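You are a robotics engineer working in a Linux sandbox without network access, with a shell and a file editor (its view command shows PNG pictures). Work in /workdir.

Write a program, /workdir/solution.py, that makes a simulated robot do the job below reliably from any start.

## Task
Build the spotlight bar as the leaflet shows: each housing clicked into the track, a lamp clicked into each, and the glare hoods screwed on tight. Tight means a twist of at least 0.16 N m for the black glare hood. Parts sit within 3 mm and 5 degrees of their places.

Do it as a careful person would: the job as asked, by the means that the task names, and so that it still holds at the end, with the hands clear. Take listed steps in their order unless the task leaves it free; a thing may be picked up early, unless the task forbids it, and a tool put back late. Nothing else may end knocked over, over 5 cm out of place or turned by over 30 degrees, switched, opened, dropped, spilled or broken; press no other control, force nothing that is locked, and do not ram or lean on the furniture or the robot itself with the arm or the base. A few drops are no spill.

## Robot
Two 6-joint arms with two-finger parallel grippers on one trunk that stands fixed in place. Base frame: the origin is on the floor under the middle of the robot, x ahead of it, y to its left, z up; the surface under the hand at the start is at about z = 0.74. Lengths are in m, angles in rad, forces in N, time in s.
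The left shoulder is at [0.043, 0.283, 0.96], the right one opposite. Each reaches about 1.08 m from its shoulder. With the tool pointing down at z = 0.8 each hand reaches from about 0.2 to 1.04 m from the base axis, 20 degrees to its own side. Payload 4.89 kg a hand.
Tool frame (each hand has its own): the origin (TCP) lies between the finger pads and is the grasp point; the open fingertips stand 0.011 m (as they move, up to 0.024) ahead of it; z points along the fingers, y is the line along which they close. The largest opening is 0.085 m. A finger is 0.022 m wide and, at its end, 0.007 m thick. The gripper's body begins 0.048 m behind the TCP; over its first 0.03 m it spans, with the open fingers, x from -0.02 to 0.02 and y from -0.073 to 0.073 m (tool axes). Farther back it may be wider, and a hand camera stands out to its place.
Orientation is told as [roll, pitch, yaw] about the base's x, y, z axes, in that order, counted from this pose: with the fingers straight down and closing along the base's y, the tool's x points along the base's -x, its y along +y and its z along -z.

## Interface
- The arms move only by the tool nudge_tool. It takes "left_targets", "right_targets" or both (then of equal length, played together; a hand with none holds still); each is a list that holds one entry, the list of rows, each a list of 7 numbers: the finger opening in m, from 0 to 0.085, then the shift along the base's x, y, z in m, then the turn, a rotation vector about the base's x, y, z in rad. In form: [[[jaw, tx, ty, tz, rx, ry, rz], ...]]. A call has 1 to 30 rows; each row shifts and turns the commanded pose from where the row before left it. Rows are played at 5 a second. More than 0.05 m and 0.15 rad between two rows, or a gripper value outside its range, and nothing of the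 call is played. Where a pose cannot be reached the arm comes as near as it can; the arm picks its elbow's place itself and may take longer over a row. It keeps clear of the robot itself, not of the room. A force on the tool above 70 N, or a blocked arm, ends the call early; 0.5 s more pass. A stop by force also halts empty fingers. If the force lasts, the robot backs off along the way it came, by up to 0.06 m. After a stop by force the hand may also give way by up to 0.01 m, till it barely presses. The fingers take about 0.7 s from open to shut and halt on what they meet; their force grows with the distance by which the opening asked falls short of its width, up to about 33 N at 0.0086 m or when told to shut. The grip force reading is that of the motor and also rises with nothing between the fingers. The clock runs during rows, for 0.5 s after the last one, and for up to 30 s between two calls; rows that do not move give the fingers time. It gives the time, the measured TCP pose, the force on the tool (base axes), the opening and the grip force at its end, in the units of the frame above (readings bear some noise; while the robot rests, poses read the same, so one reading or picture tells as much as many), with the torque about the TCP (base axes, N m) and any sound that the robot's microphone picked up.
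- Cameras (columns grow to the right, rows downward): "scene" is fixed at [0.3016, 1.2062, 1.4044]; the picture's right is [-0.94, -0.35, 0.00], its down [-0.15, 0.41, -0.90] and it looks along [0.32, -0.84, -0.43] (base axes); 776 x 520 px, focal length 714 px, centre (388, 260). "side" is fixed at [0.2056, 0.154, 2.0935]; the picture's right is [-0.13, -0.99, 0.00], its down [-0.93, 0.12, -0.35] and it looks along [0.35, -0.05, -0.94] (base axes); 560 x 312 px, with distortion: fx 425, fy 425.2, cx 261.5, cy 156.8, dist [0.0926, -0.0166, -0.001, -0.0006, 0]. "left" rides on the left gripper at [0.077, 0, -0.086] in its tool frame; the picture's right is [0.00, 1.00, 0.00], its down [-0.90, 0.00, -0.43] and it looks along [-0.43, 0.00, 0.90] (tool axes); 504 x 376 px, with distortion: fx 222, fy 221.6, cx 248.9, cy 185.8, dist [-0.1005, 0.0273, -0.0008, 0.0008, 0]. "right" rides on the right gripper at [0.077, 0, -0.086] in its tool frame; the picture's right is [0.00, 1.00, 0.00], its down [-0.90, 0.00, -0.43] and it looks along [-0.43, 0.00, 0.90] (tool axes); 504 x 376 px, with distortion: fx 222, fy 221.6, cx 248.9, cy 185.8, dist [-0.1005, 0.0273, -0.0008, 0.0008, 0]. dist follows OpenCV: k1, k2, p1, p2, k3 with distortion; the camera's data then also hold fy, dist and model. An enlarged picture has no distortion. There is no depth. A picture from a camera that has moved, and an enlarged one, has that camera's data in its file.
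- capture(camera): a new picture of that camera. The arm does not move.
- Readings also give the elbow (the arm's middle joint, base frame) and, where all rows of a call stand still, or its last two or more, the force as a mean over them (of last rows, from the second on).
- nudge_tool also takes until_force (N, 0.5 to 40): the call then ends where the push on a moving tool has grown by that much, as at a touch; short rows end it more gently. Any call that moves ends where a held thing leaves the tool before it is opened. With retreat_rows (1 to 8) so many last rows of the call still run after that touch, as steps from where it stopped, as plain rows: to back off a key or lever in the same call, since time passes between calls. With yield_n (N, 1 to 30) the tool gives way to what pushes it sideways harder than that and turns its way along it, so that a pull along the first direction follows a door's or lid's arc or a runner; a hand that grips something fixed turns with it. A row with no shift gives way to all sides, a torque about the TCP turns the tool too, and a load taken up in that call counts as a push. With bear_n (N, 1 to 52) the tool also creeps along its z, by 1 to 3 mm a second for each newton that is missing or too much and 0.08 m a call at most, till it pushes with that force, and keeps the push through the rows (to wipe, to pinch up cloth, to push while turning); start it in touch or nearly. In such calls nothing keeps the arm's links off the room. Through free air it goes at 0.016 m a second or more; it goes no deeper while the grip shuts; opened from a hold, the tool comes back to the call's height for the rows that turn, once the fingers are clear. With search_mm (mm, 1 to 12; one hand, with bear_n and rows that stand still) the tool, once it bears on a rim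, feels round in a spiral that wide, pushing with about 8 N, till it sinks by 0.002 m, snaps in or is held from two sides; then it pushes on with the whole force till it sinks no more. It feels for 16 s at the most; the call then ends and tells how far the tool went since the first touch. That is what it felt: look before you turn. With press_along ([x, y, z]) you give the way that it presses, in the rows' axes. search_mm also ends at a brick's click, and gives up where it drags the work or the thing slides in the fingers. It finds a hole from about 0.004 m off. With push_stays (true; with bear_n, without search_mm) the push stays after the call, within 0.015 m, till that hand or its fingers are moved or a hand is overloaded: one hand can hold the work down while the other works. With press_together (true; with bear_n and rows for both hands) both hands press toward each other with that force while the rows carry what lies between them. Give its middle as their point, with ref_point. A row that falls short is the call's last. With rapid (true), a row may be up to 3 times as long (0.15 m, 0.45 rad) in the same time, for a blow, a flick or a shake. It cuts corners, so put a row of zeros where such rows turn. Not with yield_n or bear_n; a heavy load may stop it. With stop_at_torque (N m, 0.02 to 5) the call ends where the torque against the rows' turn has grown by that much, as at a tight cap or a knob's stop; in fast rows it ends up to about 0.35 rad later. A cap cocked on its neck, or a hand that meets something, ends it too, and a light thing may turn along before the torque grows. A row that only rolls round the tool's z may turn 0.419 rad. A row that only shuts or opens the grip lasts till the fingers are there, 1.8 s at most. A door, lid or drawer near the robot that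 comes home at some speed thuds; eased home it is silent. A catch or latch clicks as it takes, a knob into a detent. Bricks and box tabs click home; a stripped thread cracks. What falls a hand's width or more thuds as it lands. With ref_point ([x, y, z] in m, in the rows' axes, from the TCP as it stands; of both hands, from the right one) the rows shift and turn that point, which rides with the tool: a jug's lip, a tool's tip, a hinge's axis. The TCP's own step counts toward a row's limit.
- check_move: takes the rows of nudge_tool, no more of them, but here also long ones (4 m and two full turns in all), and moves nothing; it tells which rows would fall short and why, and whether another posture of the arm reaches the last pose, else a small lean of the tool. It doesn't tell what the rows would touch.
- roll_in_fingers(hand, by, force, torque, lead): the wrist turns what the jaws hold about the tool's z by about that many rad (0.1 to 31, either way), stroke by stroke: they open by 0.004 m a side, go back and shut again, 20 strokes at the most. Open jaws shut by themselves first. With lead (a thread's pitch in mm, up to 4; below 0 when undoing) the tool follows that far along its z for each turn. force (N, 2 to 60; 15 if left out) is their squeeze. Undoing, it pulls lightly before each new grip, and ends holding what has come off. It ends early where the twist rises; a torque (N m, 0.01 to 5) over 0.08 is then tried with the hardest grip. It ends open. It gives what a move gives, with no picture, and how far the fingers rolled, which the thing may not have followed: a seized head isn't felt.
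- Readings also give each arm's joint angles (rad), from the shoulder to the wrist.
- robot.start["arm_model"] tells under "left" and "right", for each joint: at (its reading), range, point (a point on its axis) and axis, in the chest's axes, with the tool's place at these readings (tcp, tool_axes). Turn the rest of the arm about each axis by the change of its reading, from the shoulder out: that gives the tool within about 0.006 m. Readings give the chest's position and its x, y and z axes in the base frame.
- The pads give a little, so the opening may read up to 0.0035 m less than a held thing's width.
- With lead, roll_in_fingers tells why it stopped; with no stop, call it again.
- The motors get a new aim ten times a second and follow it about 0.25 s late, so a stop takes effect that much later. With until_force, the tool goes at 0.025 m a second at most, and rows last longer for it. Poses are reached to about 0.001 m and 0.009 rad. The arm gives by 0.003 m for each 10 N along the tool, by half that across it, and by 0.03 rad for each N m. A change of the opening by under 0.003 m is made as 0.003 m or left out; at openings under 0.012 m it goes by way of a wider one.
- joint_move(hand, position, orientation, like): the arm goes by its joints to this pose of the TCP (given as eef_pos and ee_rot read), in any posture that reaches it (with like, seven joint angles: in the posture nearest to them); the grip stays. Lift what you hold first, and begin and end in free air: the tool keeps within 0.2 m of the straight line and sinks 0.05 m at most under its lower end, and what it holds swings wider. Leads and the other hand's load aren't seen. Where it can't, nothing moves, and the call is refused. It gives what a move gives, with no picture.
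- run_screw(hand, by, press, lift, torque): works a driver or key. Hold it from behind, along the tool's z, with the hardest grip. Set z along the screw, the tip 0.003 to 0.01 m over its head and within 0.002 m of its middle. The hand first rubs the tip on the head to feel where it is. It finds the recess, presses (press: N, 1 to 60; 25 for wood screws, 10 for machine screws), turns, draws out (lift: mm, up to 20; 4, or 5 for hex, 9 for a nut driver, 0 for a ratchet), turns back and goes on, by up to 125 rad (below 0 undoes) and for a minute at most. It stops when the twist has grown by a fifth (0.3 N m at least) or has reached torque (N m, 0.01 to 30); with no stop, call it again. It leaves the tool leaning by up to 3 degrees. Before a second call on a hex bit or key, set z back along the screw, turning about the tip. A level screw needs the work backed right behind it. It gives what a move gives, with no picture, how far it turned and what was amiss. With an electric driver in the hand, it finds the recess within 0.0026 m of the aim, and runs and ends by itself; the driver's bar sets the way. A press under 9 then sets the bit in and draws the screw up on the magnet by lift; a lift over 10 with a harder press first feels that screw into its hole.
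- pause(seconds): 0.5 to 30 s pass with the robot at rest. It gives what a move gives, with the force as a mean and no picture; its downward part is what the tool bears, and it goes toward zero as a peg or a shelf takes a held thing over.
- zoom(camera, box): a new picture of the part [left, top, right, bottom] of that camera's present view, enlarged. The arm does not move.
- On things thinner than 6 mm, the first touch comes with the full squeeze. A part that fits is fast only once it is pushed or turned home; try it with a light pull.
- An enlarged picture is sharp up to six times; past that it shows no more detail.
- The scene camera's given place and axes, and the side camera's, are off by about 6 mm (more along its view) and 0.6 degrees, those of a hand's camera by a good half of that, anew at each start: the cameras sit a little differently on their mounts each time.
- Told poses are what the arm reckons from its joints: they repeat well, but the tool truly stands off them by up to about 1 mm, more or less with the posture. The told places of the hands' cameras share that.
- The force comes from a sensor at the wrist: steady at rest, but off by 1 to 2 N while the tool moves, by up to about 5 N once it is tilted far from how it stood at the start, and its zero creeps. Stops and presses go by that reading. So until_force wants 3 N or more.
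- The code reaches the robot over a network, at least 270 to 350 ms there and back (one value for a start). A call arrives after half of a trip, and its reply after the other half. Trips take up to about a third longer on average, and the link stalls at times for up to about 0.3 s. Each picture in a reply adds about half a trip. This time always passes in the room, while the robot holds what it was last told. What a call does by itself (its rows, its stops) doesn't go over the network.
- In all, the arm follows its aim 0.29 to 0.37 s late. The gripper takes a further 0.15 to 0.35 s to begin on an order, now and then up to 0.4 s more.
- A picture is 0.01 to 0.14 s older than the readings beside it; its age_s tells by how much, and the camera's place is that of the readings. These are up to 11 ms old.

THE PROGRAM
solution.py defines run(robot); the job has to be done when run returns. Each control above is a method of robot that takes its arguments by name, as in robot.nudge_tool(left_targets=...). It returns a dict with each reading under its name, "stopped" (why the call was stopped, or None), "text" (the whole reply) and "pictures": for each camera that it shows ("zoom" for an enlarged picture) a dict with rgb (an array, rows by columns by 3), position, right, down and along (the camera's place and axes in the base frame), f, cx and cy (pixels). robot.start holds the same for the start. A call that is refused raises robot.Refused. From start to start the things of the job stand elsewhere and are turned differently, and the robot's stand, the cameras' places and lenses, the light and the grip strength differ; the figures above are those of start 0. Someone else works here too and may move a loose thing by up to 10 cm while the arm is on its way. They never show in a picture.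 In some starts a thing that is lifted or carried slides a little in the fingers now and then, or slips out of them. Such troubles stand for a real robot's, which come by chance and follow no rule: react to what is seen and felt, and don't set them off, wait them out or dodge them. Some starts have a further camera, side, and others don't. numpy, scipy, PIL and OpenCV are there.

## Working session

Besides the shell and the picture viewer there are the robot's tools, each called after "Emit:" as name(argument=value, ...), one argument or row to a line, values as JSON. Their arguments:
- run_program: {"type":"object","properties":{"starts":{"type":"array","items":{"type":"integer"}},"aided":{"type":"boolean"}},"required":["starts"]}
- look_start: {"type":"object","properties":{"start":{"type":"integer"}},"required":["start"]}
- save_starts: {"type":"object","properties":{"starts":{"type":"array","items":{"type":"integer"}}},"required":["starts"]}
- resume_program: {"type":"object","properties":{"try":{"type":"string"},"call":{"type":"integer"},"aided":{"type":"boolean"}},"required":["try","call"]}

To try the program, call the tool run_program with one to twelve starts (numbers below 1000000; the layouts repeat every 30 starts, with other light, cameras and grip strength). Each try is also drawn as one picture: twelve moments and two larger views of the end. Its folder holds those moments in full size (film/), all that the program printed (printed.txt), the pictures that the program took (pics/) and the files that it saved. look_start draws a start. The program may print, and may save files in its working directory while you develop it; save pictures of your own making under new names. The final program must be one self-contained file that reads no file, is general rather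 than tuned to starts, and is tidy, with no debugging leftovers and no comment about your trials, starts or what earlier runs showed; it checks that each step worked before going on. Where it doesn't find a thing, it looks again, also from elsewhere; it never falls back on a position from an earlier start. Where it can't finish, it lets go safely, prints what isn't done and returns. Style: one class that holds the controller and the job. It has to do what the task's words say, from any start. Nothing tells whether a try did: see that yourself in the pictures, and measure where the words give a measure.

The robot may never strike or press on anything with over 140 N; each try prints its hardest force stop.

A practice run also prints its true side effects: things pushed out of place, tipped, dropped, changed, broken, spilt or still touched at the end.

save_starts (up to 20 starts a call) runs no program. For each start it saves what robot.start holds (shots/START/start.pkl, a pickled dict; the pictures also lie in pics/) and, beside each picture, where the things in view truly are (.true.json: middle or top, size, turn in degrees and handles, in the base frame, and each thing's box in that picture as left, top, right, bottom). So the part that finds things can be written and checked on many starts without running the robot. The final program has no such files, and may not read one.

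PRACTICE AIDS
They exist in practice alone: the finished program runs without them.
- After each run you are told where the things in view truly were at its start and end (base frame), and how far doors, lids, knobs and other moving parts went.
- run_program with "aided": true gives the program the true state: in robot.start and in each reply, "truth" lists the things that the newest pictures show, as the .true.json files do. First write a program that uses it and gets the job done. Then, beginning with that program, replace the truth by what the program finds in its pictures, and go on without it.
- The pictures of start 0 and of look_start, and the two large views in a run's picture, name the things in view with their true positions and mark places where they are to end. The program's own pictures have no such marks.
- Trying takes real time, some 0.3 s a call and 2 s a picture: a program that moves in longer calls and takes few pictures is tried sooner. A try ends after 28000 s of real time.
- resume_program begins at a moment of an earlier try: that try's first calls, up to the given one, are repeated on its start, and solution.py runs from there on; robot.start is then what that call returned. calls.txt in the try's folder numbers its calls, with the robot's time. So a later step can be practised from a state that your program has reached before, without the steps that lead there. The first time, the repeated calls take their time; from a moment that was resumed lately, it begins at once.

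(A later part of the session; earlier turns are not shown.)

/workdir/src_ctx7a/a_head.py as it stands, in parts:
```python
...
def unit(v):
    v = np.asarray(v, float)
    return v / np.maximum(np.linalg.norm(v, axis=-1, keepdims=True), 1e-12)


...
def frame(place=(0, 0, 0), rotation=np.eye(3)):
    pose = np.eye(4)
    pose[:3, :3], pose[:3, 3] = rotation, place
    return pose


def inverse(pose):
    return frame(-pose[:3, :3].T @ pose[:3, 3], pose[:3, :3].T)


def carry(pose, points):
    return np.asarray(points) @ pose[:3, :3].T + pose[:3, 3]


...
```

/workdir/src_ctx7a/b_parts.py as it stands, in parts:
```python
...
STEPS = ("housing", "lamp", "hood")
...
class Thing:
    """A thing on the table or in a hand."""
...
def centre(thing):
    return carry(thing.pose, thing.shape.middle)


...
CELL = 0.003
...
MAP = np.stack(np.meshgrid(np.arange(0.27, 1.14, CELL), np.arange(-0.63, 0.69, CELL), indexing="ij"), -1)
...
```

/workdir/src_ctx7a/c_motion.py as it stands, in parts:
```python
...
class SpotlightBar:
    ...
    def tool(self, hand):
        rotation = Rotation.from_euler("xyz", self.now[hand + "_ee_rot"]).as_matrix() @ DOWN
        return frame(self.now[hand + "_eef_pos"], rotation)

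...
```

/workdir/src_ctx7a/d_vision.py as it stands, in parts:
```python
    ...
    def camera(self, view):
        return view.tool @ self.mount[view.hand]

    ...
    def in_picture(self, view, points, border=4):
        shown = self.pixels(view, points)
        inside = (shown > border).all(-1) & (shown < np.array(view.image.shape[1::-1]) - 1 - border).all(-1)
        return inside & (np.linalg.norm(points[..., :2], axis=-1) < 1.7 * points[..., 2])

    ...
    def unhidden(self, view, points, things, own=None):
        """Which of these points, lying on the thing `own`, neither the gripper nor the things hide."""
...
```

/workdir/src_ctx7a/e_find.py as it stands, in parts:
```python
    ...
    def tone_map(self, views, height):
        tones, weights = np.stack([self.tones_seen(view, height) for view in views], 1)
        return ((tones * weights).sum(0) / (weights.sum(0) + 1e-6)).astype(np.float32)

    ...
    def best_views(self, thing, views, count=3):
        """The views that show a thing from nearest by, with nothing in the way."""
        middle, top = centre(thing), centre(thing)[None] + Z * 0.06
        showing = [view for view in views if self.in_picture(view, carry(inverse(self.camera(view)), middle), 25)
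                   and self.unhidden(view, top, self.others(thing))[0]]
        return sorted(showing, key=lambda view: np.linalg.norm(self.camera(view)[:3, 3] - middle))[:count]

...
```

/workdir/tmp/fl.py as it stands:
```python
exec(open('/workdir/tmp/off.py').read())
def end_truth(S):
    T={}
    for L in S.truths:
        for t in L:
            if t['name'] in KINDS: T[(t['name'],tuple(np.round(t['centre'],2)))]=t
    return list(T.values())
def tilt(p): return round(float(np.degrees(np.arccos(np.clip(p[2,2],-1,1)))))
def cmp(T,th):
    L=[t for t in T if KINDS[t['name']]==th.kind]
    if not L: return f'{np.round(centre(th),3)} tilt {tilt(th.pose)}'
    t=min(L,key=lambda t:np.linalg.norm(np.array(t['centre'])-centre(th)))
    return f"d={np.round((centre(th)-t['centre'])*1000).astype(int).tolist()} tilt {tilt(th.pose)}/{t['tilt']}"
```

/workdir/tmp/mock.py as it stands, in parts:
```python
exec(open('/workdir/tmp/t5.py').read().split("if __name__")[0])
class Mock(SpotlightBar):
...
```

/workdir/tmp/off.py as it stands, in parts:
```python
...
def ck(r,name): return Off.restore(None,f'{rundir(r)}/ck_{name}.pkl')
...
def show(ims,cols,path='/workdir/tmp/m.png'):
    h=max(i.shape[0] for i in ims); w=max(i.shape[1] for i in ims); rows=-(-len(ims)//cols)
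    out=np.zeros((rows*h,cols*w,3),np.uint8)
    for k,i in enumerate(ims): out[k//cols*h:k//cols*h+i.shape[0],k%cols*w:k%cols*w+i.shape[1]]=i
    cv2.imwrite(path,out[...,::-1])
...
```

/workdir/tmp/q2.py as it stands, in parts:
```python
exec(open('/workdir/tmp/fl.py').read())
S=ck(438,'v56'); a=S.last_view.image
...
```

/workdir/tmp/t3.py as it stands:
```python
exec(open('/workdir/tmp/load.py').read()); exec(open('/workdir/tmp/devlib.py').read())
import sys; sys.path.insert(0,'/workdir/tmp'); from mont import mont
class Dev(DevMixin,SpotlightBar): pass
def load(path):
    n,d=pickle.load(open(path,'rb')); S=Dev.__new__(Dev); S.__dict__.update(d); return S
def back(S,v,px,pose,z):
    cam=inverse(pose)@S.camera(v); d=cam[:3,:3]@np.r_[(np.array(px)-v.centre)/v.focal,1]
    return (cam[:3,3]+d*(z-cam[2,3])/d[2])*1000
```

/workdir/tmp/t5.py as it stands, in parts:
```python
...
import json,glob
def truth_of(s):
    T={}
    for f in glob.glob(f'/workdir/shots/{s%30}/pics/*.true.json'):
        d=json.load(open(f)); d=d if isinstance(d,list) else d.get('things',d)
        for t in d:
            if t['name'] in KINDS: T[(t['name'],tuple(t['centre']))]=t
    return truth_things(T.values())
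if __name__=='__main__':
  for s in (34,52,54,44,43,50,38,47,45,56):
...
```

Emit:
run_program(
  starts=[486,488,490,492,495,497,499,500,502,504,506,508],
)

```text
start 486: the program ran to its end; ended at 1453 s after 538 calls; force stops 0; side effects: sb hood2 on the floor; picture: runs/030_start486/film.png
truly, at the start (base frame, m): white lighting track middle [0.751, 0.015, 0.753], turned -84.0 degrees; white spot housing middle [0.561, 0.093, 0.762], turned -72.0 degrees; white spot housing middle [0.81, 0.293, 0.762], turned -72.0 degrees; white spot housing middle [0.741, 0.43, 0.762], turned 58.0 degrees; reflector lamp middle [0.666, -0.282, 0.782], turned -92.0 degrees; reflector lamp middle [0.734, -0.284, 0.782], turned -92.0 degrees; reflector lamp middle [0.802, -0.286, 0.782], turned -92.0 degrees; black glare hood middle [0.498, 0.35, 0.762], turned 167.0 degrees; black glare hood middle [0.578, 0.286, 0.762], turned -137.0 degrees; black glare hood middle [0.568, -0.241, 0.762], turned -123.0 degrees; wooden lamp block middle [0.734, -0.284, 0.757], turned -92.0 degrees
truly, at the end (base frame, m): white lighting track middle [0.75, 0.016, 0.753], turned -84.0 degrees; white spot housing middle [0.75, 0.016, 0.8], turned 96.0 degrees; white spot housing middle [0.764, -0.108, 0.8], turned 97.0 degrees; white spot housing middle [0.737, 0.141, 0.8], turned 96.0 degrees; reflector lamp middle [0.764, -0.108, 0.844], turned -55.0 degrees; reflector lamp middle [0.75, 0.016, 0.844], turned -56.0 degrees; reflector lamp middle [0.737, 0.141, 0.844], turned -86.0 degrees; black glare hood middle [0.737, 0.141, 0.863], turned 148.0 degrees; black glare hood middle [-0.663, 0.375, 0.025], turned 2.0 degrees; black glare hood middle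 [0.75, 0.016, 0.863], turned -105.0 degrees; wooden lamp block middle [0.734, -0.285, 0.757], turned -92.0 degrees
fast 8 calls 538 real 2495 | DROP housing 96 [0.749 0.016 0.787] | the housing!. | [117] fallen housing [0.7508 0.0157 0.8018] tilt 0 True False 0.87 any | [117] PUSH IN 1 | DROP lamp 151 [ 0.783 -0.197  0.875] | the lamp!. | [172] fallen lamp [ 0.7825 -0.1967  0.7637] tilt 0 False False 0.93 any | DROP hood 229 [0.733 0.043 0.926] | the hood!. | the hood isn't where it was. | [301] fallen hood [0.5081 0.2984 0.7631] tilt 0 False False 0.96 any | no hood could be taken. | no hood could be taken. | no hood could be taken.

start 488: the program ran to its end; ended at 1122 s after 387 calls; force stops 0; side effects: none; picture: runs/030_start488/film.png
truly, at the start (base frame, m): white lighting track middle [0.659, -0.069, 0.753], turned -89.0 degrees; white spot housing middle [0.785, 0.242, 0.762], turned 28.0 degrees; white spot housing middle [0.644, 0.379, 0.762], turned -81.0 degrees; white spot housing middle [0.761, 0.016, 0.762], turned 180.0 degrees; reflector lamp middle [0.635, -0.327, 0.782], turned -100.0 degrees; reflector lamp middle [0.702, -0.34, 0.782], turned -100.0 degrees; reflector lamp middle [0.769, -0.352, 0.782], turned -100.0 degrees; black glare hood middle [0.471, 0.34, 0.762], turned -58.0 degrees; black glare hood middle [0.772, -0.206, 0.762], turned 110.0 degrees; black glare hood middle [0.524, -0.335, 0.762], turned 116.0 degrees; wooden lamp block middle [0.702, -0.34, 0.757], turned -100.0 degrees
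truly, at the end (base frame, m): white lighting track middle [0.659, -0.067, 0.753], turned -89.0 degrees; white spot housing middle [0.659, -0.067, 0.8], turned 91.0 degrees; white spot housing middle [0.661, -0.192, 0.8], turned 91.0 degrees; white spot housing middle [0.657, 0.058, 0.8], turned 91.0 degrees; reflector lamp middle [0.657, 0.058, 0.844], turned 128.0 degrees; reflector lamp middle [0.659, -0.067, 0.844], turned -71.0 degrees; reflector lamp middle [0.661, -0.192, 0.844], turned -100.0 degrees; black glare hood middle [0.661, -0.192, 0.863], turned -103.0 degrees; black glare hood middle [0.657, 0.058, 0.863], turned 61.0 degrees; black glare hood middle [0.659, -0.067, 0.863], turned 145.0 degrees
fast 9 calls 387 real 1622 | DROP housing 47 [0.669 0.031 0.832] | the housing!. | [67] fallen housing [ 0.7539 -0.0389  0.7629] tilt 89 False False 0.93 any | DROP lamp 122 [ 0.65  -0.047  0.917] | the lamp!. | [143] fallen lamp [ 0.4517 -0.1779  0.7547] tilt 73 False False 1.0 any | DROP hood 254 [ 0.569 -0.245  0.928] | the hood!. | [275] fallen hood [ 0.5682 -0.2454  0.7629] tilt 0 False False 1.0 any

start 490: the program ran to its end; ended at 1097 s after 417 calls; force stops 0; side effects: none; picture: runs/030_start490/film.png
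truly, at the start (base frame, m): white lighting track middle [0.86, -0.101, 0.753], turned -99.0 degrees; white spot housing middle [0.48, 0.18, 0.762], turned -124.0 degrees; white spot housing middle [0.686, 0.34, 0.762], turned -41.0 degrees; white spot housing middle [0.937, 0.255, 0.762], turned -37.0 degrees; reflector lamp middle [0.653, -0.398, 0.782], turned -80.0 degrees; reflector lamp middle [0.72, -0.387, 0.782], turned -80.0 degrees; reflector lamp middle [0.787, -0.376, 0.782], turned -80.0 degrees; black glare hood middle [0.665, -0.043, 0.762], turned 80.0 degrees; black glare hood middle [0.72, -0.187, 0.762], turned -173.0 degrees; black glare hood middle [0.583, -0.012, 0.762], turned -3.0 degrees; wooden lamp block middle [0.72, -0.387, 0.757], turned -80.0 degrees
truly, at the end (base frame, m): white lighting track middle [0.858, -0.102, 0.753], turned -99.0 degrees; white spot housing middle [0.858, -0.102, 0.8], turned -99.0 degrees; white spot housing middle [0.839, -0.226, 0.8], turned 81.0 degrees; white spot housing middle [0.878, 0.021, 0.8], turned 81.0 degrees; reflector lamp middle [0.878, 0.021, 0.844], turned -58.0 degrees; reflector lamp middle [0.858, -0.102, 0.844], turned -59.0 degrees; reflector lamp middle [0.839, -0.226, 0.844], turned -85.0 degrees; black glare hood middle [0.858, -0.102, 0.863], turned 77.0 degrees; black glare hood middle [0.878, 0.021, 0.863], turned -132.0 degrees; black glare hood middle [0.839, -0.226, 0.863], turned 0.0 degrees
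fast 9 calls 417 real 1662 | DROP housing 46 [0.598 0.024 0.857] | the housing!. | [68] fallen housing [0.465  0.0767 0.7622] tilt 91 False False 0.97 any | DROP lamp 129 [ 0.839 -0.226  0.857] | the lamp!. | [150] fallen lamp [ 0.8386 -0.2264  0.8459] tilt 0 True False 0.89 any | [150] PUSH IN 0 | DROP hood 201 [ 0.839 -0.225  0.849] | the hood!. | [223] fallen hood [ 0.8386 -0.2262  0.8675] tilt 0 True False 0.98 any

start 492: the program ran to its end; ended at 1226 s after 429 calls; force stops 0; side effects: none; picture: runs/030_start492/film.png
truly, at the start (base frame, m): white lighting track middle [0.76, -0.049, 0.753], turned -89.0 degrees; white spot housing middle [0.48, 0.033, 0.762], turned -18.0 degrees; white spot housing middle [0.875, 0.116, 0.762], turned 174.0 degrees; white spot housing middle [0.533, 0.265, 0.762], turned -152.0 degrees; reflector lamp middle [0.722, -0.354, 0.782], turned -93.0 degrees; reflector lamp middle [0.789, -0.357, 0.782], turned -93.0 degrees; reflector lamp middle [0.857, -0.36, 0.782], turned -93.0 degrees; black glare hood middle [0.718, 0.25, 0.762], turned 11.0 degrees; black glare hood middle [0.841, 0.256, 0.762], turned 141.0 degrees; black glare hood middle [0.63, -0.156, 0.762], turned 123.0 degrees; wooden lamp block middle [0.789, -0.357, 0.757], turned -93.0 degrees
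truly, at the end (base frame, m): white lighting track middle [0.762, -0.049, 0.753], turned -89.0 degrees; white spot housing middle [0.762, -0.049, 0.8], turned 90.0 degrees; white spot housing middle [0.76, 0.076, 0.8], turned 91.0 degrees; white spot housing middle [0.763, -0.174, 0.8], turned 91.0 degrees; reflector lamp middle [0.76, 0.076, 0.844], turned -70.0 degrees; reflector lamp middle [0.762, -0.049, 0.844], turned -64.0 degrees; reflector lamp middle [0.763, -0.174, 0.844], turned -92.0 degrees; black glare hood middle [0.762, -0.049, 0.863], turned -8.0 degrees; black glare hood middle [0.76, 0.076, 0.863], turned 127.0 degrees; black glare hood middle [0.763, -0.174, 0.863], turned 114.0 degrees
fast 9 calls 429 real 1902 | the housing!. | [64] fallen housing [0.5351 0.0577 0.7644] tilt 74 False False 0.94 any | the housing!. | [105] fallen housing [0.6903 0.0111 0.7624] tilt 91 False False 0.9 any | [128] SET DOWN | DROP lamp 173 [ 0.762 -0.05   0.873] | the lamp!. | [224] fallen lamp [ 0.7625 -0.05    0.8452] tilt 0 True False 0.86 any | [224] PUSH IN 1 | DROP hood 256 [ 0.764 -0.175  0.889] | the hood!. | [277] fallen hood [ 0.7641 -0.1745  0.8672] tilt 0 True False 0.92 any

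start 495: the program ran to its end; ended at 1171 s after 418 calls; force stops 0; side effects: none; picture: runs/030_start495/film.png
truly, at the start (base frame, m): white lighting track middle [0.528, 0.154, 0.753], turned 178.0 degrees; white spot housing middle [0.739, 0.032, 0.762], turned -65.0 degrees; white spot housing middle [0.63, -0.035, 0.762], turned 165.0 degrees; white spot housing middle [0.705, 0.283, 0.762], turned 78.0 degrees; reflector lamp middle [0.661, -0.335, 0.782], turned -112.0 degrees; reflector lamp middle [0.724, -0.361, 0.782], turned -112.0 degrees; reflector lamp middle [0.787, -0.387, 0.782], turned -112.0 degrees; black glare hood middle [0.807, 0.165, 0.762], turned 133.0 degrees; black glare hood middle [0.589, -0.168, 0.762], turned -95.0 degrees; black glare hood middle [0.713, -0.163, 0.762], turned 84.0 degrees; wooden lamp block middle [0.724, -0.361, 0.757], turned -112.0 degrees
truly, at the end (base frame, m): white lighting track middle [0.527, 0.154, 0.753], turned 178.0 degrees; white spot housing middle [0.403, 0.159, 0.8], turned -2.0 degrees; white spot housing middle [0.527, 0.154, 0.8], turned 178.0 degrees; white spot housing middle [0.652, 0.15, 0.8], turned -2.0 degrees; reflector lamp middle [0.652, 0.15, 0.844], turned -84.0 degrees; reflector lamp middle [0.403, 0.159, 0.844], turned -55.0 degrees; reflector lamp middle [0.527, 0.154, 0.844], turned -85.0 degrees; black glare hood middle [0.403, 0.159, 0.863], turned 126.0 degrees; black glare hood middle [0.652, 0.15, 0.863], turned -47.0 degrees; black glare hood middle [0.527, 0.154, 0.863], turned 120.0 degrees
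fast 9 calls 418 real 1934 | DROP housing 66 [0.528 0.154 0.771] | the housing!. | [117] fallen housing [0.5263 0.0729 0.7653] tilt 92 False False 0.76 any | DROP lamp 163 [0.652 0.149 0.834] | the lamp!. | [184] fallen lamp [0.652  0.1508 0.8451] tilt 0 True False 0.89 any | [184] PUSH IN 2 | DROP hood 238 [0.403 0.159 0.848] | the hood!. | [259] fallen hood [0.4018 0.1601 0.8665] tilt 0 True False 0.99 any

start 497: the program ran to its end; ended at 1194 s after 427 calls; force stops 0; side effects: none; picture: runs/030_start497/film.png
truly, at the start (base frame, m): white lighting track middle [0.529, -0.154, 0.753], turned -1.0 degrees; white spot housing middle [0.58, 0.189, 0.762], turned -127.0 degrees; white spot housing middle [0.816, 0.241, 0.762], turned 107.0 degrees; white spot housing middle [0.628, 0.009, 0.762], turned -82.0 degrees; reflector lamp middle [0.558, -0.314, 0.782], turned -96.0 degrees; reflector lamp middle [0.626, -0.321, 0.782], turned -96.0 degrees; reflector lamp middle [0.694, -0.329, 0.782], turned -96.0 degrees; black glare hood middle [0.502, 0.087, 0.762], turned -90.0 degrees; black glare hood middle [0.684, 0.319, 0.762], turned 67.0 degrees; black glare hood middle [0.811, 0.024, 0.762], turned -31.0 degrees; wooden lamp block middle [0.626, -0.321, 0.757], turned -96.0 degrees
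truly, at the end (base frame, m): white lighting track middle [0.529, -0.155, 0.753], turned -1.0 degrees; white spot housing middle [0.529, -0.155, 0.8], turned 178.0 degrees; white spot housing middle [0.654, -0.157, 0.8], turned -1.0 degrees; white spot housing middle [0.404, -0.152, 0.8], turned -1.0 degrees; reflector lamp middle [0.404, -0.152, 0.844], turned -163.0 degrees; reflector lamp middle [0.529, -0.155, 0.844], turned -67.0 degrees; reflector lamp middle [0.654, -0.157, 0.844], turned -97.0 degrees; black glare hood middle [0.404, -0.152, 0.863], turned -113.0 degrees; black glare hood middle [0.654, -0.157, 0.863], turned 29.0 degrees; black glare hood middle [0.529, -0.155, 0.863], turned -22.0 degrees
fast 9 calls 427 real 1724 | DROP housing 47 [ 0.529 -0.152  0.836] | the housing!. | [68] fallen housing [ 0.4732 -0.2083  0.7631] tilt 90 False False 0.87 any | [92] SET DOWN | [118] SET DOWN | DROP lamp 147 [ 0.448 -0.197  0.896] | the lamp!. | [168] fallen lamp [ 0.4432 -0.3006  0.7641] tilt 180 False False 0.85 any | [206] SET DOWN | DROP hood 236 [0.673 0.13  0.868] | the hood!. | [256] fallen hood [0.6733 0.131  0.763 ] tilt 0 False False 1.0 any

start 499: the program ran to its end; ended at 1018 s after 368 calls; force stops 0; side effects: none; picture: runs/030_start499/film.png
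truly, at the start (base frame, m): white lighting track middle [0.681, -0.052, 0.753], turned -89.0 degrees; white spot housing middle [0.82, 0.039, 0.762], turned 168.0 degrees; white spot housing middle [0.853, 0.352, 0.762], turned -40.0 degrees; white spot housing middle [0.831, 0.181, 0.762], turned -148.0 degrees; reflector lamp middle [0.658, -0.376, 0.782], turned -77.0 degrees; reflector lamp middle [0.724, -0.362, 0.782], turned -77.0 degrees; reflector lamp middle [0.79, -0.347, 0.782], turned -77.0 degrees; black glare hood middle [0.613, 0.244, 0.762], turned 77.0 degrees; black glare hood middle [0.568, 0.145, 0.762], turned -127.0 degrees; black glare hood middle [0.499, -0.07, 0.762], turned 155.0 degrees; wooden lamp block middle [0.724, -0.362, 0.757], turned -77.0 degrees
truly, at the end (base frame, m): white lighting track middle [0.682, -0.052, 0.753], turned -89.0 degrees; white spot housing middle [0.682, -0.052, 0.8], turned 91.0 degrees; white spot housing middle [0.683, -0.177, 0.8], turned 91.0 degrees; white spot housing middle [0.68, 0.073, 0.8], turned 91.0 degrees; reflector lamp middle [0.682, -0.052, 0.844], turned -47.0 degrees; reflector lamp middle [0.683, -0.177, 0.844], turned -77.0 degrees; reflector lamp middle [0.68, 0.073, 0.844], turned -54.0 degrees; black glare hood middle [0.683, -0.177, 0.863], turned 51.0 degrees; black glare hood middle [0.682, -0.052, 0.863], turned -124.0 degrees; black glare hood middle [0.68, 0.073, 0.863], turned -171.0 degrees
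fast 9 calls 368 real 1463 | DROP housing 51 [0.679 0.073 0.771] | the housing!. | [72] fallen housing [0.6799 0.0734 0.8021] tilt 0 True False 0.96 any | [72] PUSH IN 0 | DROP lamp 122 [0.679 0.073 0.907] | the lamp!. | [143] fallen lamp [0.68   0.0732 0.8465] tilt 0 True False 0.91 any | [143] PUSH IN 0 | DROP hood 251 [ 0.682 -0.051  0.865] | the hood!. | [271] fallen hood [ 0.6818 -0.0521  0.8678] tilt 0 True False 1.0 any

start 500: the program ran to its end; ended at 1320 s after 479 calls; force stops 0; side effects: none; picture: runs/030_start500/film.png
truly, at the start (base frame, m): white lighting track middle [0.666, -0.109, 0.753], turned -91.0 degrees; white spot housing middle [0.498, -0.007, 0.762], turned 48.0 degrees; white spot housing middle [0.799, -0.155, 0.762], turned 108.0 degrees; white spot housing middle [0.785, 0.037, 0.762], turned -120.0 degrees; reflector lamp middle [0.7, -0.363, 0.782], turned -95.0 degrees; reflector lamp middle [0.768, -0.369, 0.782], turned -95.0 degrees; reflector lamp middle [0.835, -0.375, 0.782], turned -95.0 degrees; black glare hood middle [0.732, 0.148, 0.762], turned 108.0 degrees; black glare hood middle [0.542, 0.221, 0.762], turned 8.0 degrees; black glare hood middle [0.776, -0.272, 0.762], turned 169.0 degrees; wooden lamp block middle [0.768, -0.369, 0.757], turned -95.0 degrees; leaflet middle [0.959, -0.075, 0.873], turned -90.0 degrees
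truly, at the end (base frame, m): white lighting track middle [0.667, -0.109, 0.753], turned -91.0 degrees; white spot housing middle [0.669, 0.016, 0.8], turned -90.0 degrees; white spot housing middle [0.665, -0.234, 0.8], turned 89.0 degrees; white spot housing middle [0.667, -0.109, 0.8], turned 89.0 degrees; reflector lamp middle [0.667, -0.109, 0.844], turned -66.0 degrees; reflector lamp middle [0.665, -0.234, 0.844], turned -96.0 degrees; reflector lamp middle [0.775, -0.272, 0.763], turned -111.0 degrees; black glare hood middle [0.732, 0.148, 0.762], turned 108.0 degrees; black glare hood middle [0.542, 0.221, 0.762], turned 8.0 degrees; black glare hood middle [0.775, -0.272, 0.762], turned 169.0 degrees; wooden lamp block middle [0.768, -0.369, 0.757], turned -95.0 degrees
fast 5 calls 479 real 2645 | DROP housing 46 [0.65  0.018 0.834] | the housing!. | [66] fallen housing [0.501  0.0345 0.7632] tilt 89 False False 0.87 any | [91] SET DOWN | [119] SET DOWN | DROP lamp 149 [ 0.783 -0.255  0.857] | the lamp!. | no lamp could be taken. | no lamp could be taken. | [326] fallen lamp [0.9637 0.556  0.7549] tilt 74 False False 0.68 any | the lamp isn't where it was. | no lamp could be taken. | [425] fallen lamp [1.0818 0.416  0.7562] tilt 61 False False 0.65 any | [425] PUSH FREE lamp [1.0818 0.416  0.7562] ('left', array([-0.  , -0.06,  0.  ])) | no lamp could be taken. | no lamp could be taken.

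start 502: the program ran to its end; ended at 1131 s after 416 calls; force stops 0; side effects: none; picture: runs/030_start502/film.png
truly, at the start (base frame, m): white lighting track middle [0.705, -0.17, 0.753], turned 66.0 degrees; white spot housing middle [0.521, 0.261, 0.762], turned -150.0 degrees; white spot housing middle [0.677, 0.174, 0.762], turned 135.0 degrees; white spot housing middle [0.607, 0.126, 0.762], turned 56.0 degrees; reflector lamp middle [0.612, -0.437, 0.782], turned -108.0 degrees; reflector lamp middle [0.677, -0.457, 0.782], turned -108.0 degrees; reflector lamp middle [0.742, -0.478, 0.782], turned -108.0 degrees; black glare hood middle [0.511, -0.025, 0.762], turned 156.0 degrees; black glare hood middle [0.487, -0.255, 0.762], turned -123.0 degrees; black glare hood middle [0.508, -0.172, 0.762], turned 124.0 degrees; wooden lamp block middle [0.677, -0.457, 0.757], turned -108.0 degrees; leaflet middle [0.952, -0.03, 0.873], turned -93.0 degrees
truly, at the end (base frame, m): white lighting track middle [0.704, -0.17, 0.753], turned 66.0 degrees; white spot housing middle [0.755, -0.055, 0.8], turned 66.0 degrees; white spot housing middle [0.653, -0.284, 0.8], turned 66.0 degrees; white spot housing middle [0.704, -0.17, 0.8], turned 66.0 degrees; reflector lamp middle [0.704, -0.17, 0.844], turned -100.0 degrees; reflector lamp middle [0.755, -0.055, 0.844], turned -71.0 degrees; reflector lamp middle [0.653, -0.284, 0.844], turned -135.0 degrees; black glare hood middle [0.653, -0.284, 0.863], turned 128.0 degrees; black glare hood middle [0.755, -0.055, 0.863], turned -101.0 degrees; black glare hood middle [0.704, -0.17, 0.863], turned 118.0 degrees; wooden lamp block middle [0.677, -0.457, 0.757], turned -108.0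 degrees
fast 9 calls 416 real 1631 | DROP housing 47 [0.694 0.009 0.832] | the housing!. | [68] fallen housing [0.7888 0.0967 0.7621] tilt 90 False False 0.89 any | DROP lamp 141 [ 0.667 -0.312  0.909] | the lamp!. | [162] fallen lamp [ 0.7053 -0.314   0.7538] tilt 73 False False 1.0 any | the hood isn't where it was. | [213] fallen hood [ 0.4854 -0.0826  0.762 ] tilt 0 False False 1.0 any | DROP hood 225 [ 0.705 -0.17   0.857] | the hood!. | [246] fallen hood [ 0.7042 -0.1697  0.8671] tilt 0 True False 0.96 any

start 504: the program ran to its end; ended at 1110 s after 393 calls; force stops 0; side effects: none; picture: runs/030_start504/film.png
truly, at the start (base frame, m): white lighting track middle [0.683, -0.091, 0.753], turned -179.0 degrees; white spot housing middle [0.715, 0.068, 0.762], turned 137.0 degrees; white spot housing middle [0.732, 0.22, 0.762], turned 31.0 degrees; white spot housing middle [0.794, 0.032, 0.762], turned 56.0 degrees; reflector lamp middle [0.627, -0.402, 0.782], turned -110.0 degrees; reflector lamp middle [0.691, -0.425, 0.782], turned -110.0 degrees; reflector lamp middle [0.755, -0.448, 0.782], turned -110.0 degrees; black glare hood middle [0.544, 0.051, 0.762], turned 111.0 degrees; black glare hood middle [0.425, -0.248, 0.762], turned 134.0 degrees; black glare hood middle [0.582, -0.284, 0.762], turned 49.0 degrees; wooden lamp block middle [0.691, -0.425, 0.757], turned -110.0 degrees
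truly, at the end (base frame, m): white lighting track middle [0.683, -0.091, 0.753], turned -179.0 degrees; white spot housing middle [0.808, -0.088, 0.8], turned 1.0 degrees; white spot housing middle [0.683, -0.091, 0.8], turned 1.0 degrees; white spot housing middle [0.558, -0.094, 0.8], turned 1.0 degrees; reflector lamp middle [0.558, -0.094, 0.844], turned -78.0 degrees; reflector lamp middle [0.808, -0.088, 0.844], turned -109.0 degrees; reflector lamp middle [0.683, -0.091, 0.844], turned -78.0 degrees; black glare hood middle [0.683, -0.091, 0.863], turned 85.0 degrees; black glare hood middle [0.558, -0.094, 0.863], turned 177.0 degrees; black glare hood middle [0.808, -0.088, 0.863], turned 52.0 degrees
fast 9 calls 393 real 1749 | [39] fallen hood [ 0.5828 -0.2836  0.7621] tilt 0 False False 0.99 any | DROP housing 46 [0.634 0.125 0.834] | the housing!. | [67] fallen housing [0.7219 0.0583 0.7647] tilt 73 False False 0.93 any | [67] fallen housing [0.6331 0.0708 0.7641] tilt 74 False False 0.91 any | [90] SET DOWN | DROP lamp 171 [ 0.684 -0.091  0.821] | the lamp!. | [193] fallen lamp [ 0.6837 -0.091   0.8448] tilt 0 True False 0.89 any | [193] PUSH IN 1 | DROP hood 207 [ 0.624 -0.03   0.886] | the hood!. | [227] fallen hood [ 0.6269 -0.0109  0.7643] tilt 89 False False 1.0 any

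start 506: the program ran to its end; ended at 657 s after 248 calls; force stops 0; side effects: none; picture: runs/030_start506/film.png
truly, at the start (base frame, m): white lighting track middle [0.762, 0.037, 0.753], turned -88.0 degrees; white spot housing middle [0.801, 0.507, 0.762], turned -22.0 degrees; white spot housing middle [0.521, 0.308, 0.762], turned -146.0 degrees; white spot housing middle [0.968, 0.403, 0.762], turned 69.0 degrees; reflector lamp middle [0.648, -0.274, 0.782], turned -78.0 degrees; reflector lamp middle [0.715, -0.26, 0.782], turned -78.0 degrees; reflector lamp middle [0.781, -0.246, 0.782], turned -78.0 degrees; black glare hood middle [0.566, -0.02, 0.762], turned 121.0 degrees; black glare hood middle [0.639, 0.177, 0.762], turned -136.0 degrees; black glare hood middle [0.881, 0.134, 0.762], turned -144.0 degrees; wooden lamp block middle [0.715, -0.26, 0.757], turned -78.0 degrees
truly, at the end (base frame, m): white lighting track middle [0.761, 0.037, 0.753], turned -88.0 degrees; white spot housing middle [0.761, 0.037, 0.8], turned 93.0 degrees; white spot housing middle [0.756, 0.162, 0.8], turned -87.0 degrees; white spot housing middle [0.985, 0.543, 0.763], turned 70.0 degrees; reflector lamp middle [0.648, -0.274, 0.782], turned -78.0 degrees; reflector lamp middle [0.715, -0.26, 0.782], turned -78.0 degrees; reflector lamp middle [0.781, -0.246, 0.782], turned -78.0 degrees; black glare hood middle [0.566, -0.02, 0.762], turned 121.0 degrees; black glare hood middle [0.637, 0.176, 0.762], turned -136.0 degrees; black glare hood middle [0.881, 0.134, 0.762], turned -144.0 degrees; wooden lamp block middle [0.715, -0.26, 0.757], turned -78.0 degrees
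fast 2 calls 248 real 1305 | DROP housing 47 [0.684 0.17  0.836] | the housing!. | [67] fallen housing [0.6353 0.3357 0.7634] tilt 91 False False 0.91 any | the fingers didn't get the housing. | no housing could be taken. | no housing could be taken. | no housing could be taken.

start 508: the program ran to its end; ended at 1184 s after 420 calls; force stops 0; side effects: none; picture: runs/030_start508/film.png
truly, at the start (base frame, m): white lighting track middle [0.646, 0.091, 0.753], turned -85.0 degrees; white spot housing middle [0.513, 0.411, 0.762], turned -67.0 degrees; white spot housing middle [0.468, 0.224, 0.762], turned 155.0 degrees; white spot housing middle [0.802, 0.489, 0.762], turned 31.0 degrees; reflector lamp middle [0.53, -0.206, 0.782], turned -91.0 degrees; reflector lamp middle [0.598, -0.208, 0.782], turned -91.0 degrees; reflector lamp middle [0.666, -0.209, 0.782], turned -91.0 degrees; black glare hood middle [0.773, 0.144, 0.762], turned -56.0 degrees; black glare hood middle [0.774, 0.001, 0.762], turned -139.0 degrees; black glare hood middle [0.502, -0.022, 0.762], turned 76.0 degrees; wooden lamp block middle [0.598, -0.208, 0.757], turned -91.0 degrees; leaflet middle [0.936, 0.082, 0.873], turned -94.0 degrees
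truly, at the end (base frame, m): white lighting track middle [0.646, 0.091, 0.753], turned -85.0 degrees; white spot housing middle [0.646, 0.091, 0.8], turned 94.0 degrees; white spot housing middle [0.636, 0.215, 0.8], turned 95.0 degrees; white spot housing middle [0.656, -0.034, 0.8], turned 95.0 degrees; reflector lamp middle [0.636, 0.215, 0.844], turned -50.0 degrees; reflector lamp middle [0.656, -0.034, 0.844], turned -85.0 degrees; reflector lamp middle [0.646, 0.091, 0.844], turned -56.0 degrees; black glare hood middle [0.646, 0.091, 0.863], turned -33.0 degrees; black glare hood middle [0.636, 0.215, 0.863], turned -125.0 degrees; black glare hood middle [0.656, -0.034, 0.863], turned 105.0 degrees
fast 9 calls 420 real 1852 | DROP housing 66 [0.615 0.202 0.933] | the housing!. | [87] fallen housing [0.5115 0.2758 0.7626] tilt 91 False False 0.93 any | DROP lamp 166 [0.635 0.215 0.856] | the lamp!. | [216] fallen lamp [0.6349 0.2152 0.8454] tilt 0 True False 0.91 any | [216] PUSH IN 0 | DROP hood 230 [0.723 0.068 0.87 ] | the hood!. | [250] fallen hood [0.7202 0.0679 0.7626] tilt 0 False False 0.99 any
```

```bash
cd /workdir; cut -c1-330 runs/030_start506/log.txt | grep -v -e '] bar' -e '] left' -e '] press'; grep -n "" runs/030_start506/tap.txt | sed -n 96,108p | cut -c1-230
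```

```text
[18] stock True table 0.74 trac[0.765, 0.038, 0.753] leaf[0.952, 0.031, 0.762] hous[0.52, 0.305, 0.762] hous[0.964, 0.399, 0.762] hous[0.798, 0.501, 0.762] hood[0.637, 0.171, 0.762] hood[0.569, -0.019, 0.762] hood[0.878, 0.13, 0.762] lamp[0.718, -0.259, 0.782] lamp[0.651, -0.274, 0.782] lamp[0.785, -0.246, 0.782] bloc[0.719, -0.
[28] calibrate right True 0.739948925986343
[39] calibrate left True 0.7408631310759963
[39] stock True table 0.7409 trac[0.762, 0.037, 0.754] leaf[0.954, 0.034, 0.762] hous[0.522, 0.308, 0.762] hous[0.968, 0.404, 0.762] hous[0.8, 0.507, 0.762] hood[0.638, 0.175, 0.762] hood[0.567, -0.02, 0.762] hood[0.881, 0.134, 0.762] lamp[0.715, -0.261, 0.782] lamp[0.648, -0.275, 0.782] lamp[0.781, -0.247, 0.782] bloc[0.719, -0
[39] PICK housing left 0.79 [0.5113 0.3241 0.7675] 0.063
[42] sight housing [1.0] [0.5215 0.3085 0.7625] 90
[42] sight housing [1.0] [0.5215 0.3085 0.7626] 90
[42] sight hood [1.0] [0.6401 0.1769 0.7622] 0
DROP housing 47 [0.684 0.17  0.836]
[50] RECOVER
Looking again, since the housing has slipped out of the fingers.
[67] fallen housing [0.6353 0.3357 0.7634] tilt 91 False False 0.91 any
[67] stock True table 0.7409 trac[0.762, 0.037, 0.754] leaf[0.957, 0.034, 0.762] hous[0.969, 0.404, 0.762] hous[0.801, 0.507, 0.762] hood[0.638, 0.174, 0.762] hood[0.566, -0.021, 0.762] hood[0.881, 0.133, 0.762] lamp[0.715, -0.26, 0.782] lamp[0.648, -0.274, 0.782] lamp[0.781, -0.246, 0.782] bloc[0.719, -0.26, 0.757] hous[0.635, 
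[67] PICK housing left 0.79 [0.6376 0.3548 0.7684] 0.063
[70] sight housing [0.98] [0.6348 0.3373 0.7634] 90
[70] sight hood [1.0] [0.6379 0.1753 0.762 ] 0
[70] sight housing [0.98] [0.6348 0.3373 0.7634] 90
[76] load housing [ 0.1 -0.7 -0.4] [-0.001 -0.001  0.012] [0.86, 0.85, 0.83, 0.85, 0.86, 0.79, 0.32, 0.88, 0.82, 0.92, 0.16, 0.08, 0.08, 0.25, 0.29, 0.38]
[83] PICK housing left 0.79 [0.7939 0.4889 0.7677] 0.063
[85] sight housing [0.96] [0.8012 0.5069 0.7626] 89
[85] sight housing [0.92] [0.97   0.4031 0.7624] 89
[85] sight housing [0.96] [0.8012 0.5069 0.7626] 89
[91] load housing [-0.4  1.   0.1] [0.002 0.003 0.017] [0.99]
[98] PICK housing left -2.0 [0.9801 0.3994 0.7694] 0.063
[101] sight housing [1.0] [0.9674 0.403  0.7628] 90
[101] sight housing [1.0] [0.9675 0.4029 0.763 ] 90
[104] RECOVER
Looking again, since the fingers didn't get the housing.
[122] stock False table 0.7409 trac[0.762, 0.037, 0.754] leaf[0.956, 0.034, 0.762] hood[0.637, 0.175, 0.762] hood[0.566, -0.02, 0.762] hood[0.881, 0.134, 0.762] lamp[0.714, -0.261, 0.782] lamp[0.648, -0.275, 0.782] lamp[0.781, -0.246, 0.782] bloc[0.719, -0.26, 0.757] hous[0.756, 0.162, 0.801] hous[0.762, 0.037, 0.801]
[152] stock False table 0.7409 trac[0.761, 0.038, 0.754] leaf[0.955, 0.034, 0.762] hood[0.637, 0.175, 0.762] hood[0.565, -0.021, 0.762] hood[0.882, 0.133, 0.762] lamp[0.714, -0.26, 0.782] lamp[0.648, -0.274, 0.782] lamp[0.78, -0.246, 0.782] bloc[0.719, -0.26, 0.757] hous[0.755, 0.162, 0.801] hous[0.761, 0.038, 0.801]
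[152] RECOVER
Looking again, since no housing could be taken.
[170] stock False table 0.7409 trac[0.762, 0.037, 0.754] leaf[0.956, 0.033, 0.762] hood[0.636, 0.175, 0.762] hood[0.567, -0.02, 0.762] hood[0.881, 0.134, 0.762] lamp[0.714, -0.261, 0.782] lamp[0.648, -0.275, 0.782] lamp[0.781, -0.246, 0.782] bloc[0.719, -0.26, 0.757] hous[0.756, 0.162, 0.801] hous[0.762, 0.037, 0.801]
[200] stock False table 0.7409 trac[0.762, 0.038, 0.753] leaf[0.955, 0.034, 0.762] hood[0.638, 0.175, 0.762] hood[0.566, -0.021, 0.762] hood[0.882, 0.133, 0.762] lamp[0.714, -0.26, 0.782] lamp[0.648, -0.274, 0.782] lamp[0.781, -0.246, 0.782] bloc[0.719, -0.26, 0.757] hous[0.756, 0.163, 0.8] hous[0.762, 0.038, 0.8]
[200] RECOVER
Looking again, since no housing could be taken.
[218] stock False table 0.7409 trac[0.762, 0.037, 0.753] leaf[0.957, 0.034, 0.762] hood[0.638, 0.174, 0.762] hood[0.566, -0.021, 0.762] hood[0.881, 0.134, 0.762] lamp[0.715, -0.26, 0.782] lamp[0.648, -0.275, 0.782] lamp[0.782, -0.247, 0.782] bloc[0.719, -0.26, 0.757] hous[0.756, 0.162, 0.8] hous[0.762, 0.037, 0.8]
[248] stock False table 0.7409 trac[0.762, 0.038, 0.754] leaf[0.957, 0.033, 0.762] hood[0.638, 0.175, 0.762] hood[0.566, -0.021, 0.762] hood[0.884, 0.133, 0.762] lamp[0.714, -0.26, 0.782] lamp[0.648, -0.274, 0.782] lamp[0.781, -0.246, 0.782] bloc[0.719, -0.26, 0.757] hous[0.755, 0.163, 0.801] hous[0.762, 0.038, 0.801]
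[248] RECOVER
Looking again, since no housing could be taken.
96:96 t=258.3 nudge_tool left {'bear_n': 28, 'press_along': [0, 0, -1], 'rows': (7, 0.034, [0.0, 0.0, 0.0, 0.0, 0.0, 0.0])} -> p[0.757, 0.0371, 0.8195] r[-0.002, -0.81, 0.042] F[-0.6, 1.8, 26.7] T[0.14, 0.17, 0.1] w0.045 g36.8 sto
97:97 t=260.6 nudge_tool left {'rows': (1, 0.059, [0.0, 0.0, 0.0, 0.0, 0.0, 0.0])} -> p[0.757, 0.0371, 0.8194] r[-0.002, -0.81, 0.042] F[1.2, -1.4, 0.7] T[0.1, 0.19, 0.16] w0.0589 g0.1 stop=None []
98:98 t=262.7 nudge_tool left {'rows': (6, 0.059, [0.0, 0.0, 0.07, 0.0, 0.0, 0.0])} -> p[0.7575, 0.037, 0.8759] r[0.008, -0.796, 0.037] F[1.4, -0.9, -0.3] T[0.06, 0.13, 0.1] w0.0589 g0.1 stop=None []
99:99 t=270.0 nudge_tool left {'rows': (30, 0.063, [0.2226, 0.3624, -0.0365, -1.7446, 0.5333, 2.1584])} -> p[0.9808, 0.4002, 0.8398] r[0.0, 0.456, 2.787] F[1.6, -0.3, -0.5] T[0.03, 0.18, -0.04] w0.0629 g0.1 stop=None []
100:100 t=271.3 nudge_tool left {'rows': (2, 0.063, [-0.0007, -0.0008, -0.0004, 0.0015, 0.0041, -0.0005])} -> p[0.9796, 0.3996, 0.8382] r[0.0, 0.454, 2.787] F[1.8, -1.1, -0.2] T[0.15, 0.23, 0.02] w0.0629 g0.1 stop=None []
101:101 capture left
102:102 t=273.9 nudge_tool left {'until_force': 8, 'rows': (3, 0.063, [-0.0019, -0.0005, -0.0188, 0.0095, 0.0256, -0.0017])} -> p[0.9781, 0.3992, 0.8202] r[0.0, 0.427, 2.787] F[1.3, -0.2, 0.4] T[0.06, 0.18, -0.01] w0.0629 g0.1 sto
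103:103 t=277.9 nudge_tool left {'until_force': 5, 'rows': (15, 0.063, [0.0, 0.0, -0.0508, 0.0, 0.0, 0.0])} -> p[0.9785, 0.3992, 0.7695] r[0.0, 0.427, 2.787] F[1.1, -0.6, 0.4] T[0.11, 0.18, -0.01] w0.0629 g0.1 stop=None []
104:104 t=279.8 nudge_tool left {'rows': (1, 0.034, [0.0, 0.0, 0.0, 0.0, 0.0, 0.0])} -> p[0.9786, 0.3992, 0.7695] r[-0.007, 0.421, 2.784] F[1.4, -0.4, -0.1] T[0.06, 0.19, -0.01] w0.0341 g0.0 stop=None []
105:105 t=281.9 nudge_tool left {'rows': (6, 0.034, [0.0, 0.0, 0.07, 0.0, 0.0, 0.0])} -> p[0.978, 0.399, 0.8393] r[-0.007, 0.421, 2.784] F[1.3, -0.6, -0.6] T[0.07, 0.14, -0.01] w0.0341 g0.1 stop=None []
106:106 t=288.7 nudge_tool left {'rows': (29, 0.034, [-0.478, 0.001, 0.2416, 0.6851, 0.2034, -2.704])} -> p[0.4994, 0.3991, 1.0805] r[0.005, 0.002, 0.0] F[0.9, -0.9, 0.9] T[0.14, 0.14, -0.03] w0.0341 g0.1 stop=None []
107:107 capture left
108:108 t=292.0 nudge_tool left {'rows': (10, 0.034, [0.0006, -0.2691, 0.0004, -0.005, -0.002, 0.0])} -> p[0.5002, 0.1294, 1.08] r[0.0, -0.002, 0.0] F[0.6, -0.1, 1.2] T[0.04, 0.11, 0.01] w0.0341 g0.0 stop=None []
```

View /workdir/runs/030_start506/film.png

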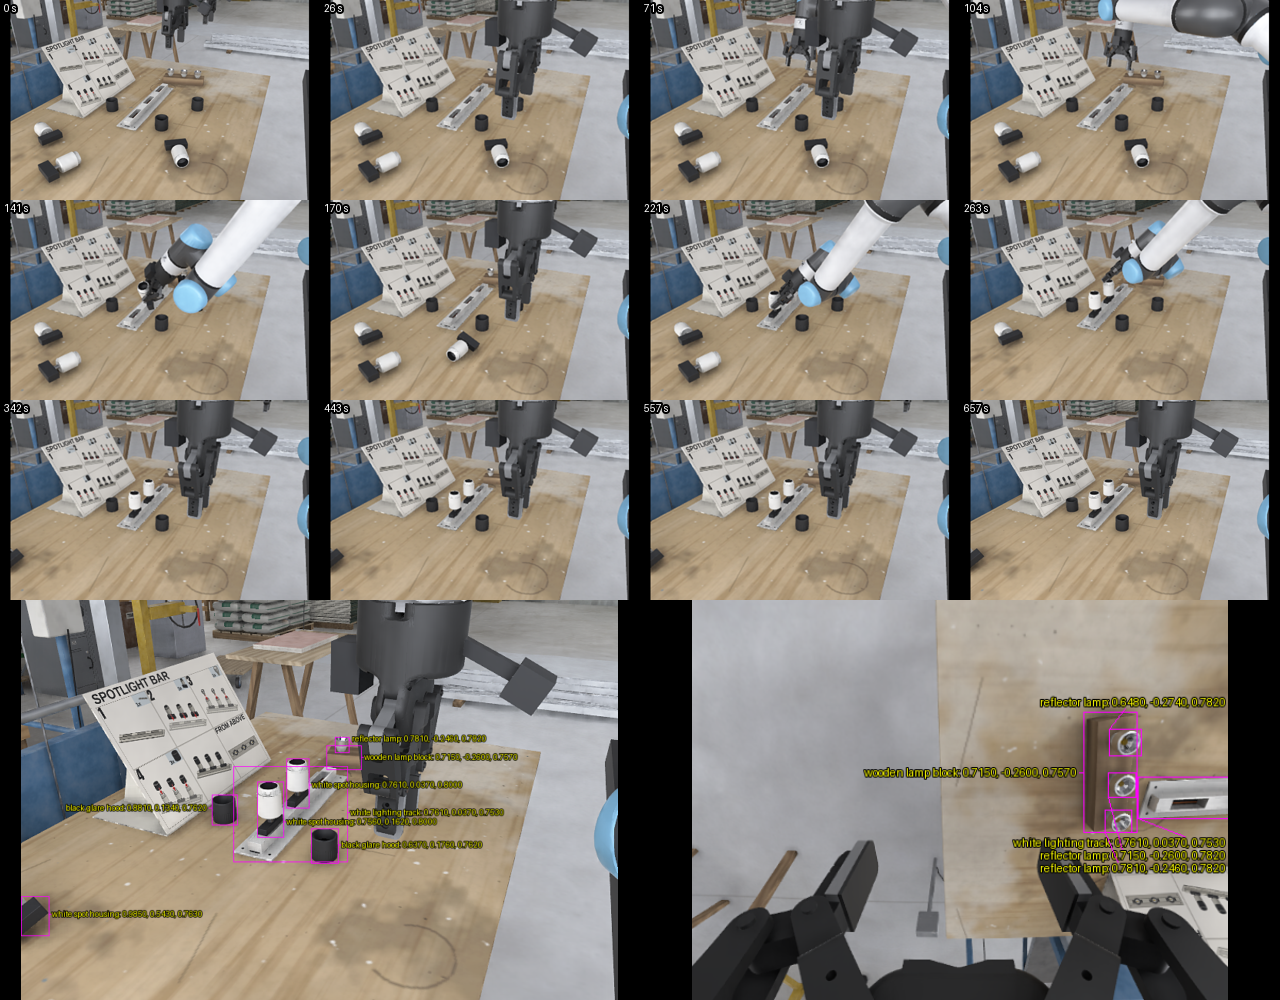

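```bash
cd /workdir; cat > tmp/q3.py <<'EOF'
exec(open('/workdir/tmp/fl.py').read())
S=ck(506,'s152')
def cover(S,views):
    pts=np.dstack([MAP[::4,::4],np.full(MAP[::4,::4].shape[:2],S.table+0.022)]); sh=pts.shape[:2]; pts=pts.reshape(-1,3); n=0
    for v in views:
        cam=S.camera(v); ok=S.in_picture(v,carry(inverse(cam),pts),25)
        for d in ([0,0,0.06],[0.04,0,0],[0,0.04,0],[0,-0.04,0]): ok[ok]=S.unhidden(v,pts[ok]+d,[])
        n=n+ok*(unit(cam[:3,3]-pts)[:,2]>0.7)
    return n.reshape(sh)
def paint(n):
    pal=np.uint8([[255,0,0],[255,160,0],[200,220,80],[80,200,80],[0,140,0]]); im=pal[np.clip(n,0,4)][::-1,::-1]
    im=cv2.resize(im,None,fx=4,fy=4,interpolation=cv2.INTER_NEAREST)
    for s in range(30):
        for t in truth_of(s):
            if t.kind in STEPS:
                c=(centre(t)[:2]-MAP[0,0])/CELL; cv2.circle(im,(int(im.shape[1]-c[1]),int(im.shape[0]-c[0])),2,(0,0,255),-1)
    return im
exec(open('/workdir/tmp/t5.py').read().split("if __name__")[0].split('\n',1)[1]) if 'truth_of' not in globals() else None
if __name__=='__main__':
    tm=S.tone_map(S.views,0.022)[::-1,::-1]; tm=np.uint8(127+127*tm)[...,None].repeat(3,2)
    th=Thing('housing',frame((0.985,0.543,0.74)))
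    vs=S.best_views(th,S.views,5); print(len(vs),[v.tool[:3,3].round(2) for v in vs])
    show([paint(cover(S,S.views[:8])),paint(cover(S,S.views)),tm]+[v.image for v in vs[:3]],3)
EOF
head -20 tmp/t5.py; python3 tmp/q3.py
```

```text
exec(open('/workdir/tmp/t3.py').read())
import json,glob
def truth_of(s):
    T={}
    for f in glob.glob(f'/workdir/shots/{s%30}/pics/*.true.json'):
        d=json.load(open(f)); d=d if isinstance(d,list) else d.get('things',d)
        for t in d:
            if t['name'] in KINDS: T[(t['name'],tuple(t['centre']))]=t
    return truth_things(T.values())
if __name__=='__main__':
  for s in (34,52,54,44,43,50,38,47,45,56):
    S=SpotlightBar(SimpleNamespace(start=pickle.load(open(f'/workdir/shots/{s%30}/start.pkl','rb'))))
    views,truth=pickle.load(open(f'/workdir/runs/008_start{s}/survey.pkl','rb')); T=truth_of(s)
    for h in HANDS:
        v=[v for v in views if v.hand==h][0]; S.mount[h]=inverse(v.tool)@v.told
    maps={}; t0=time.time()
    for kind,n in (('leaflet',1),('track',1),('housing',3),('hood',3),('lamp',3)): S.seek(views,maps,kind,n)
    S.seek_block(views)
    print(s,round(time.time()-t0),' '.join(f"{th.kind[:4]}{min([np.linalg.norm(centre(th)-centre(t)) for t in T if t.kind==th.kind]+[9])*1000:.0f}/{S.confirm(th,views):.2f}" for th in S.things))
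1 [array([0.78, 0.13, 1.08])]
```

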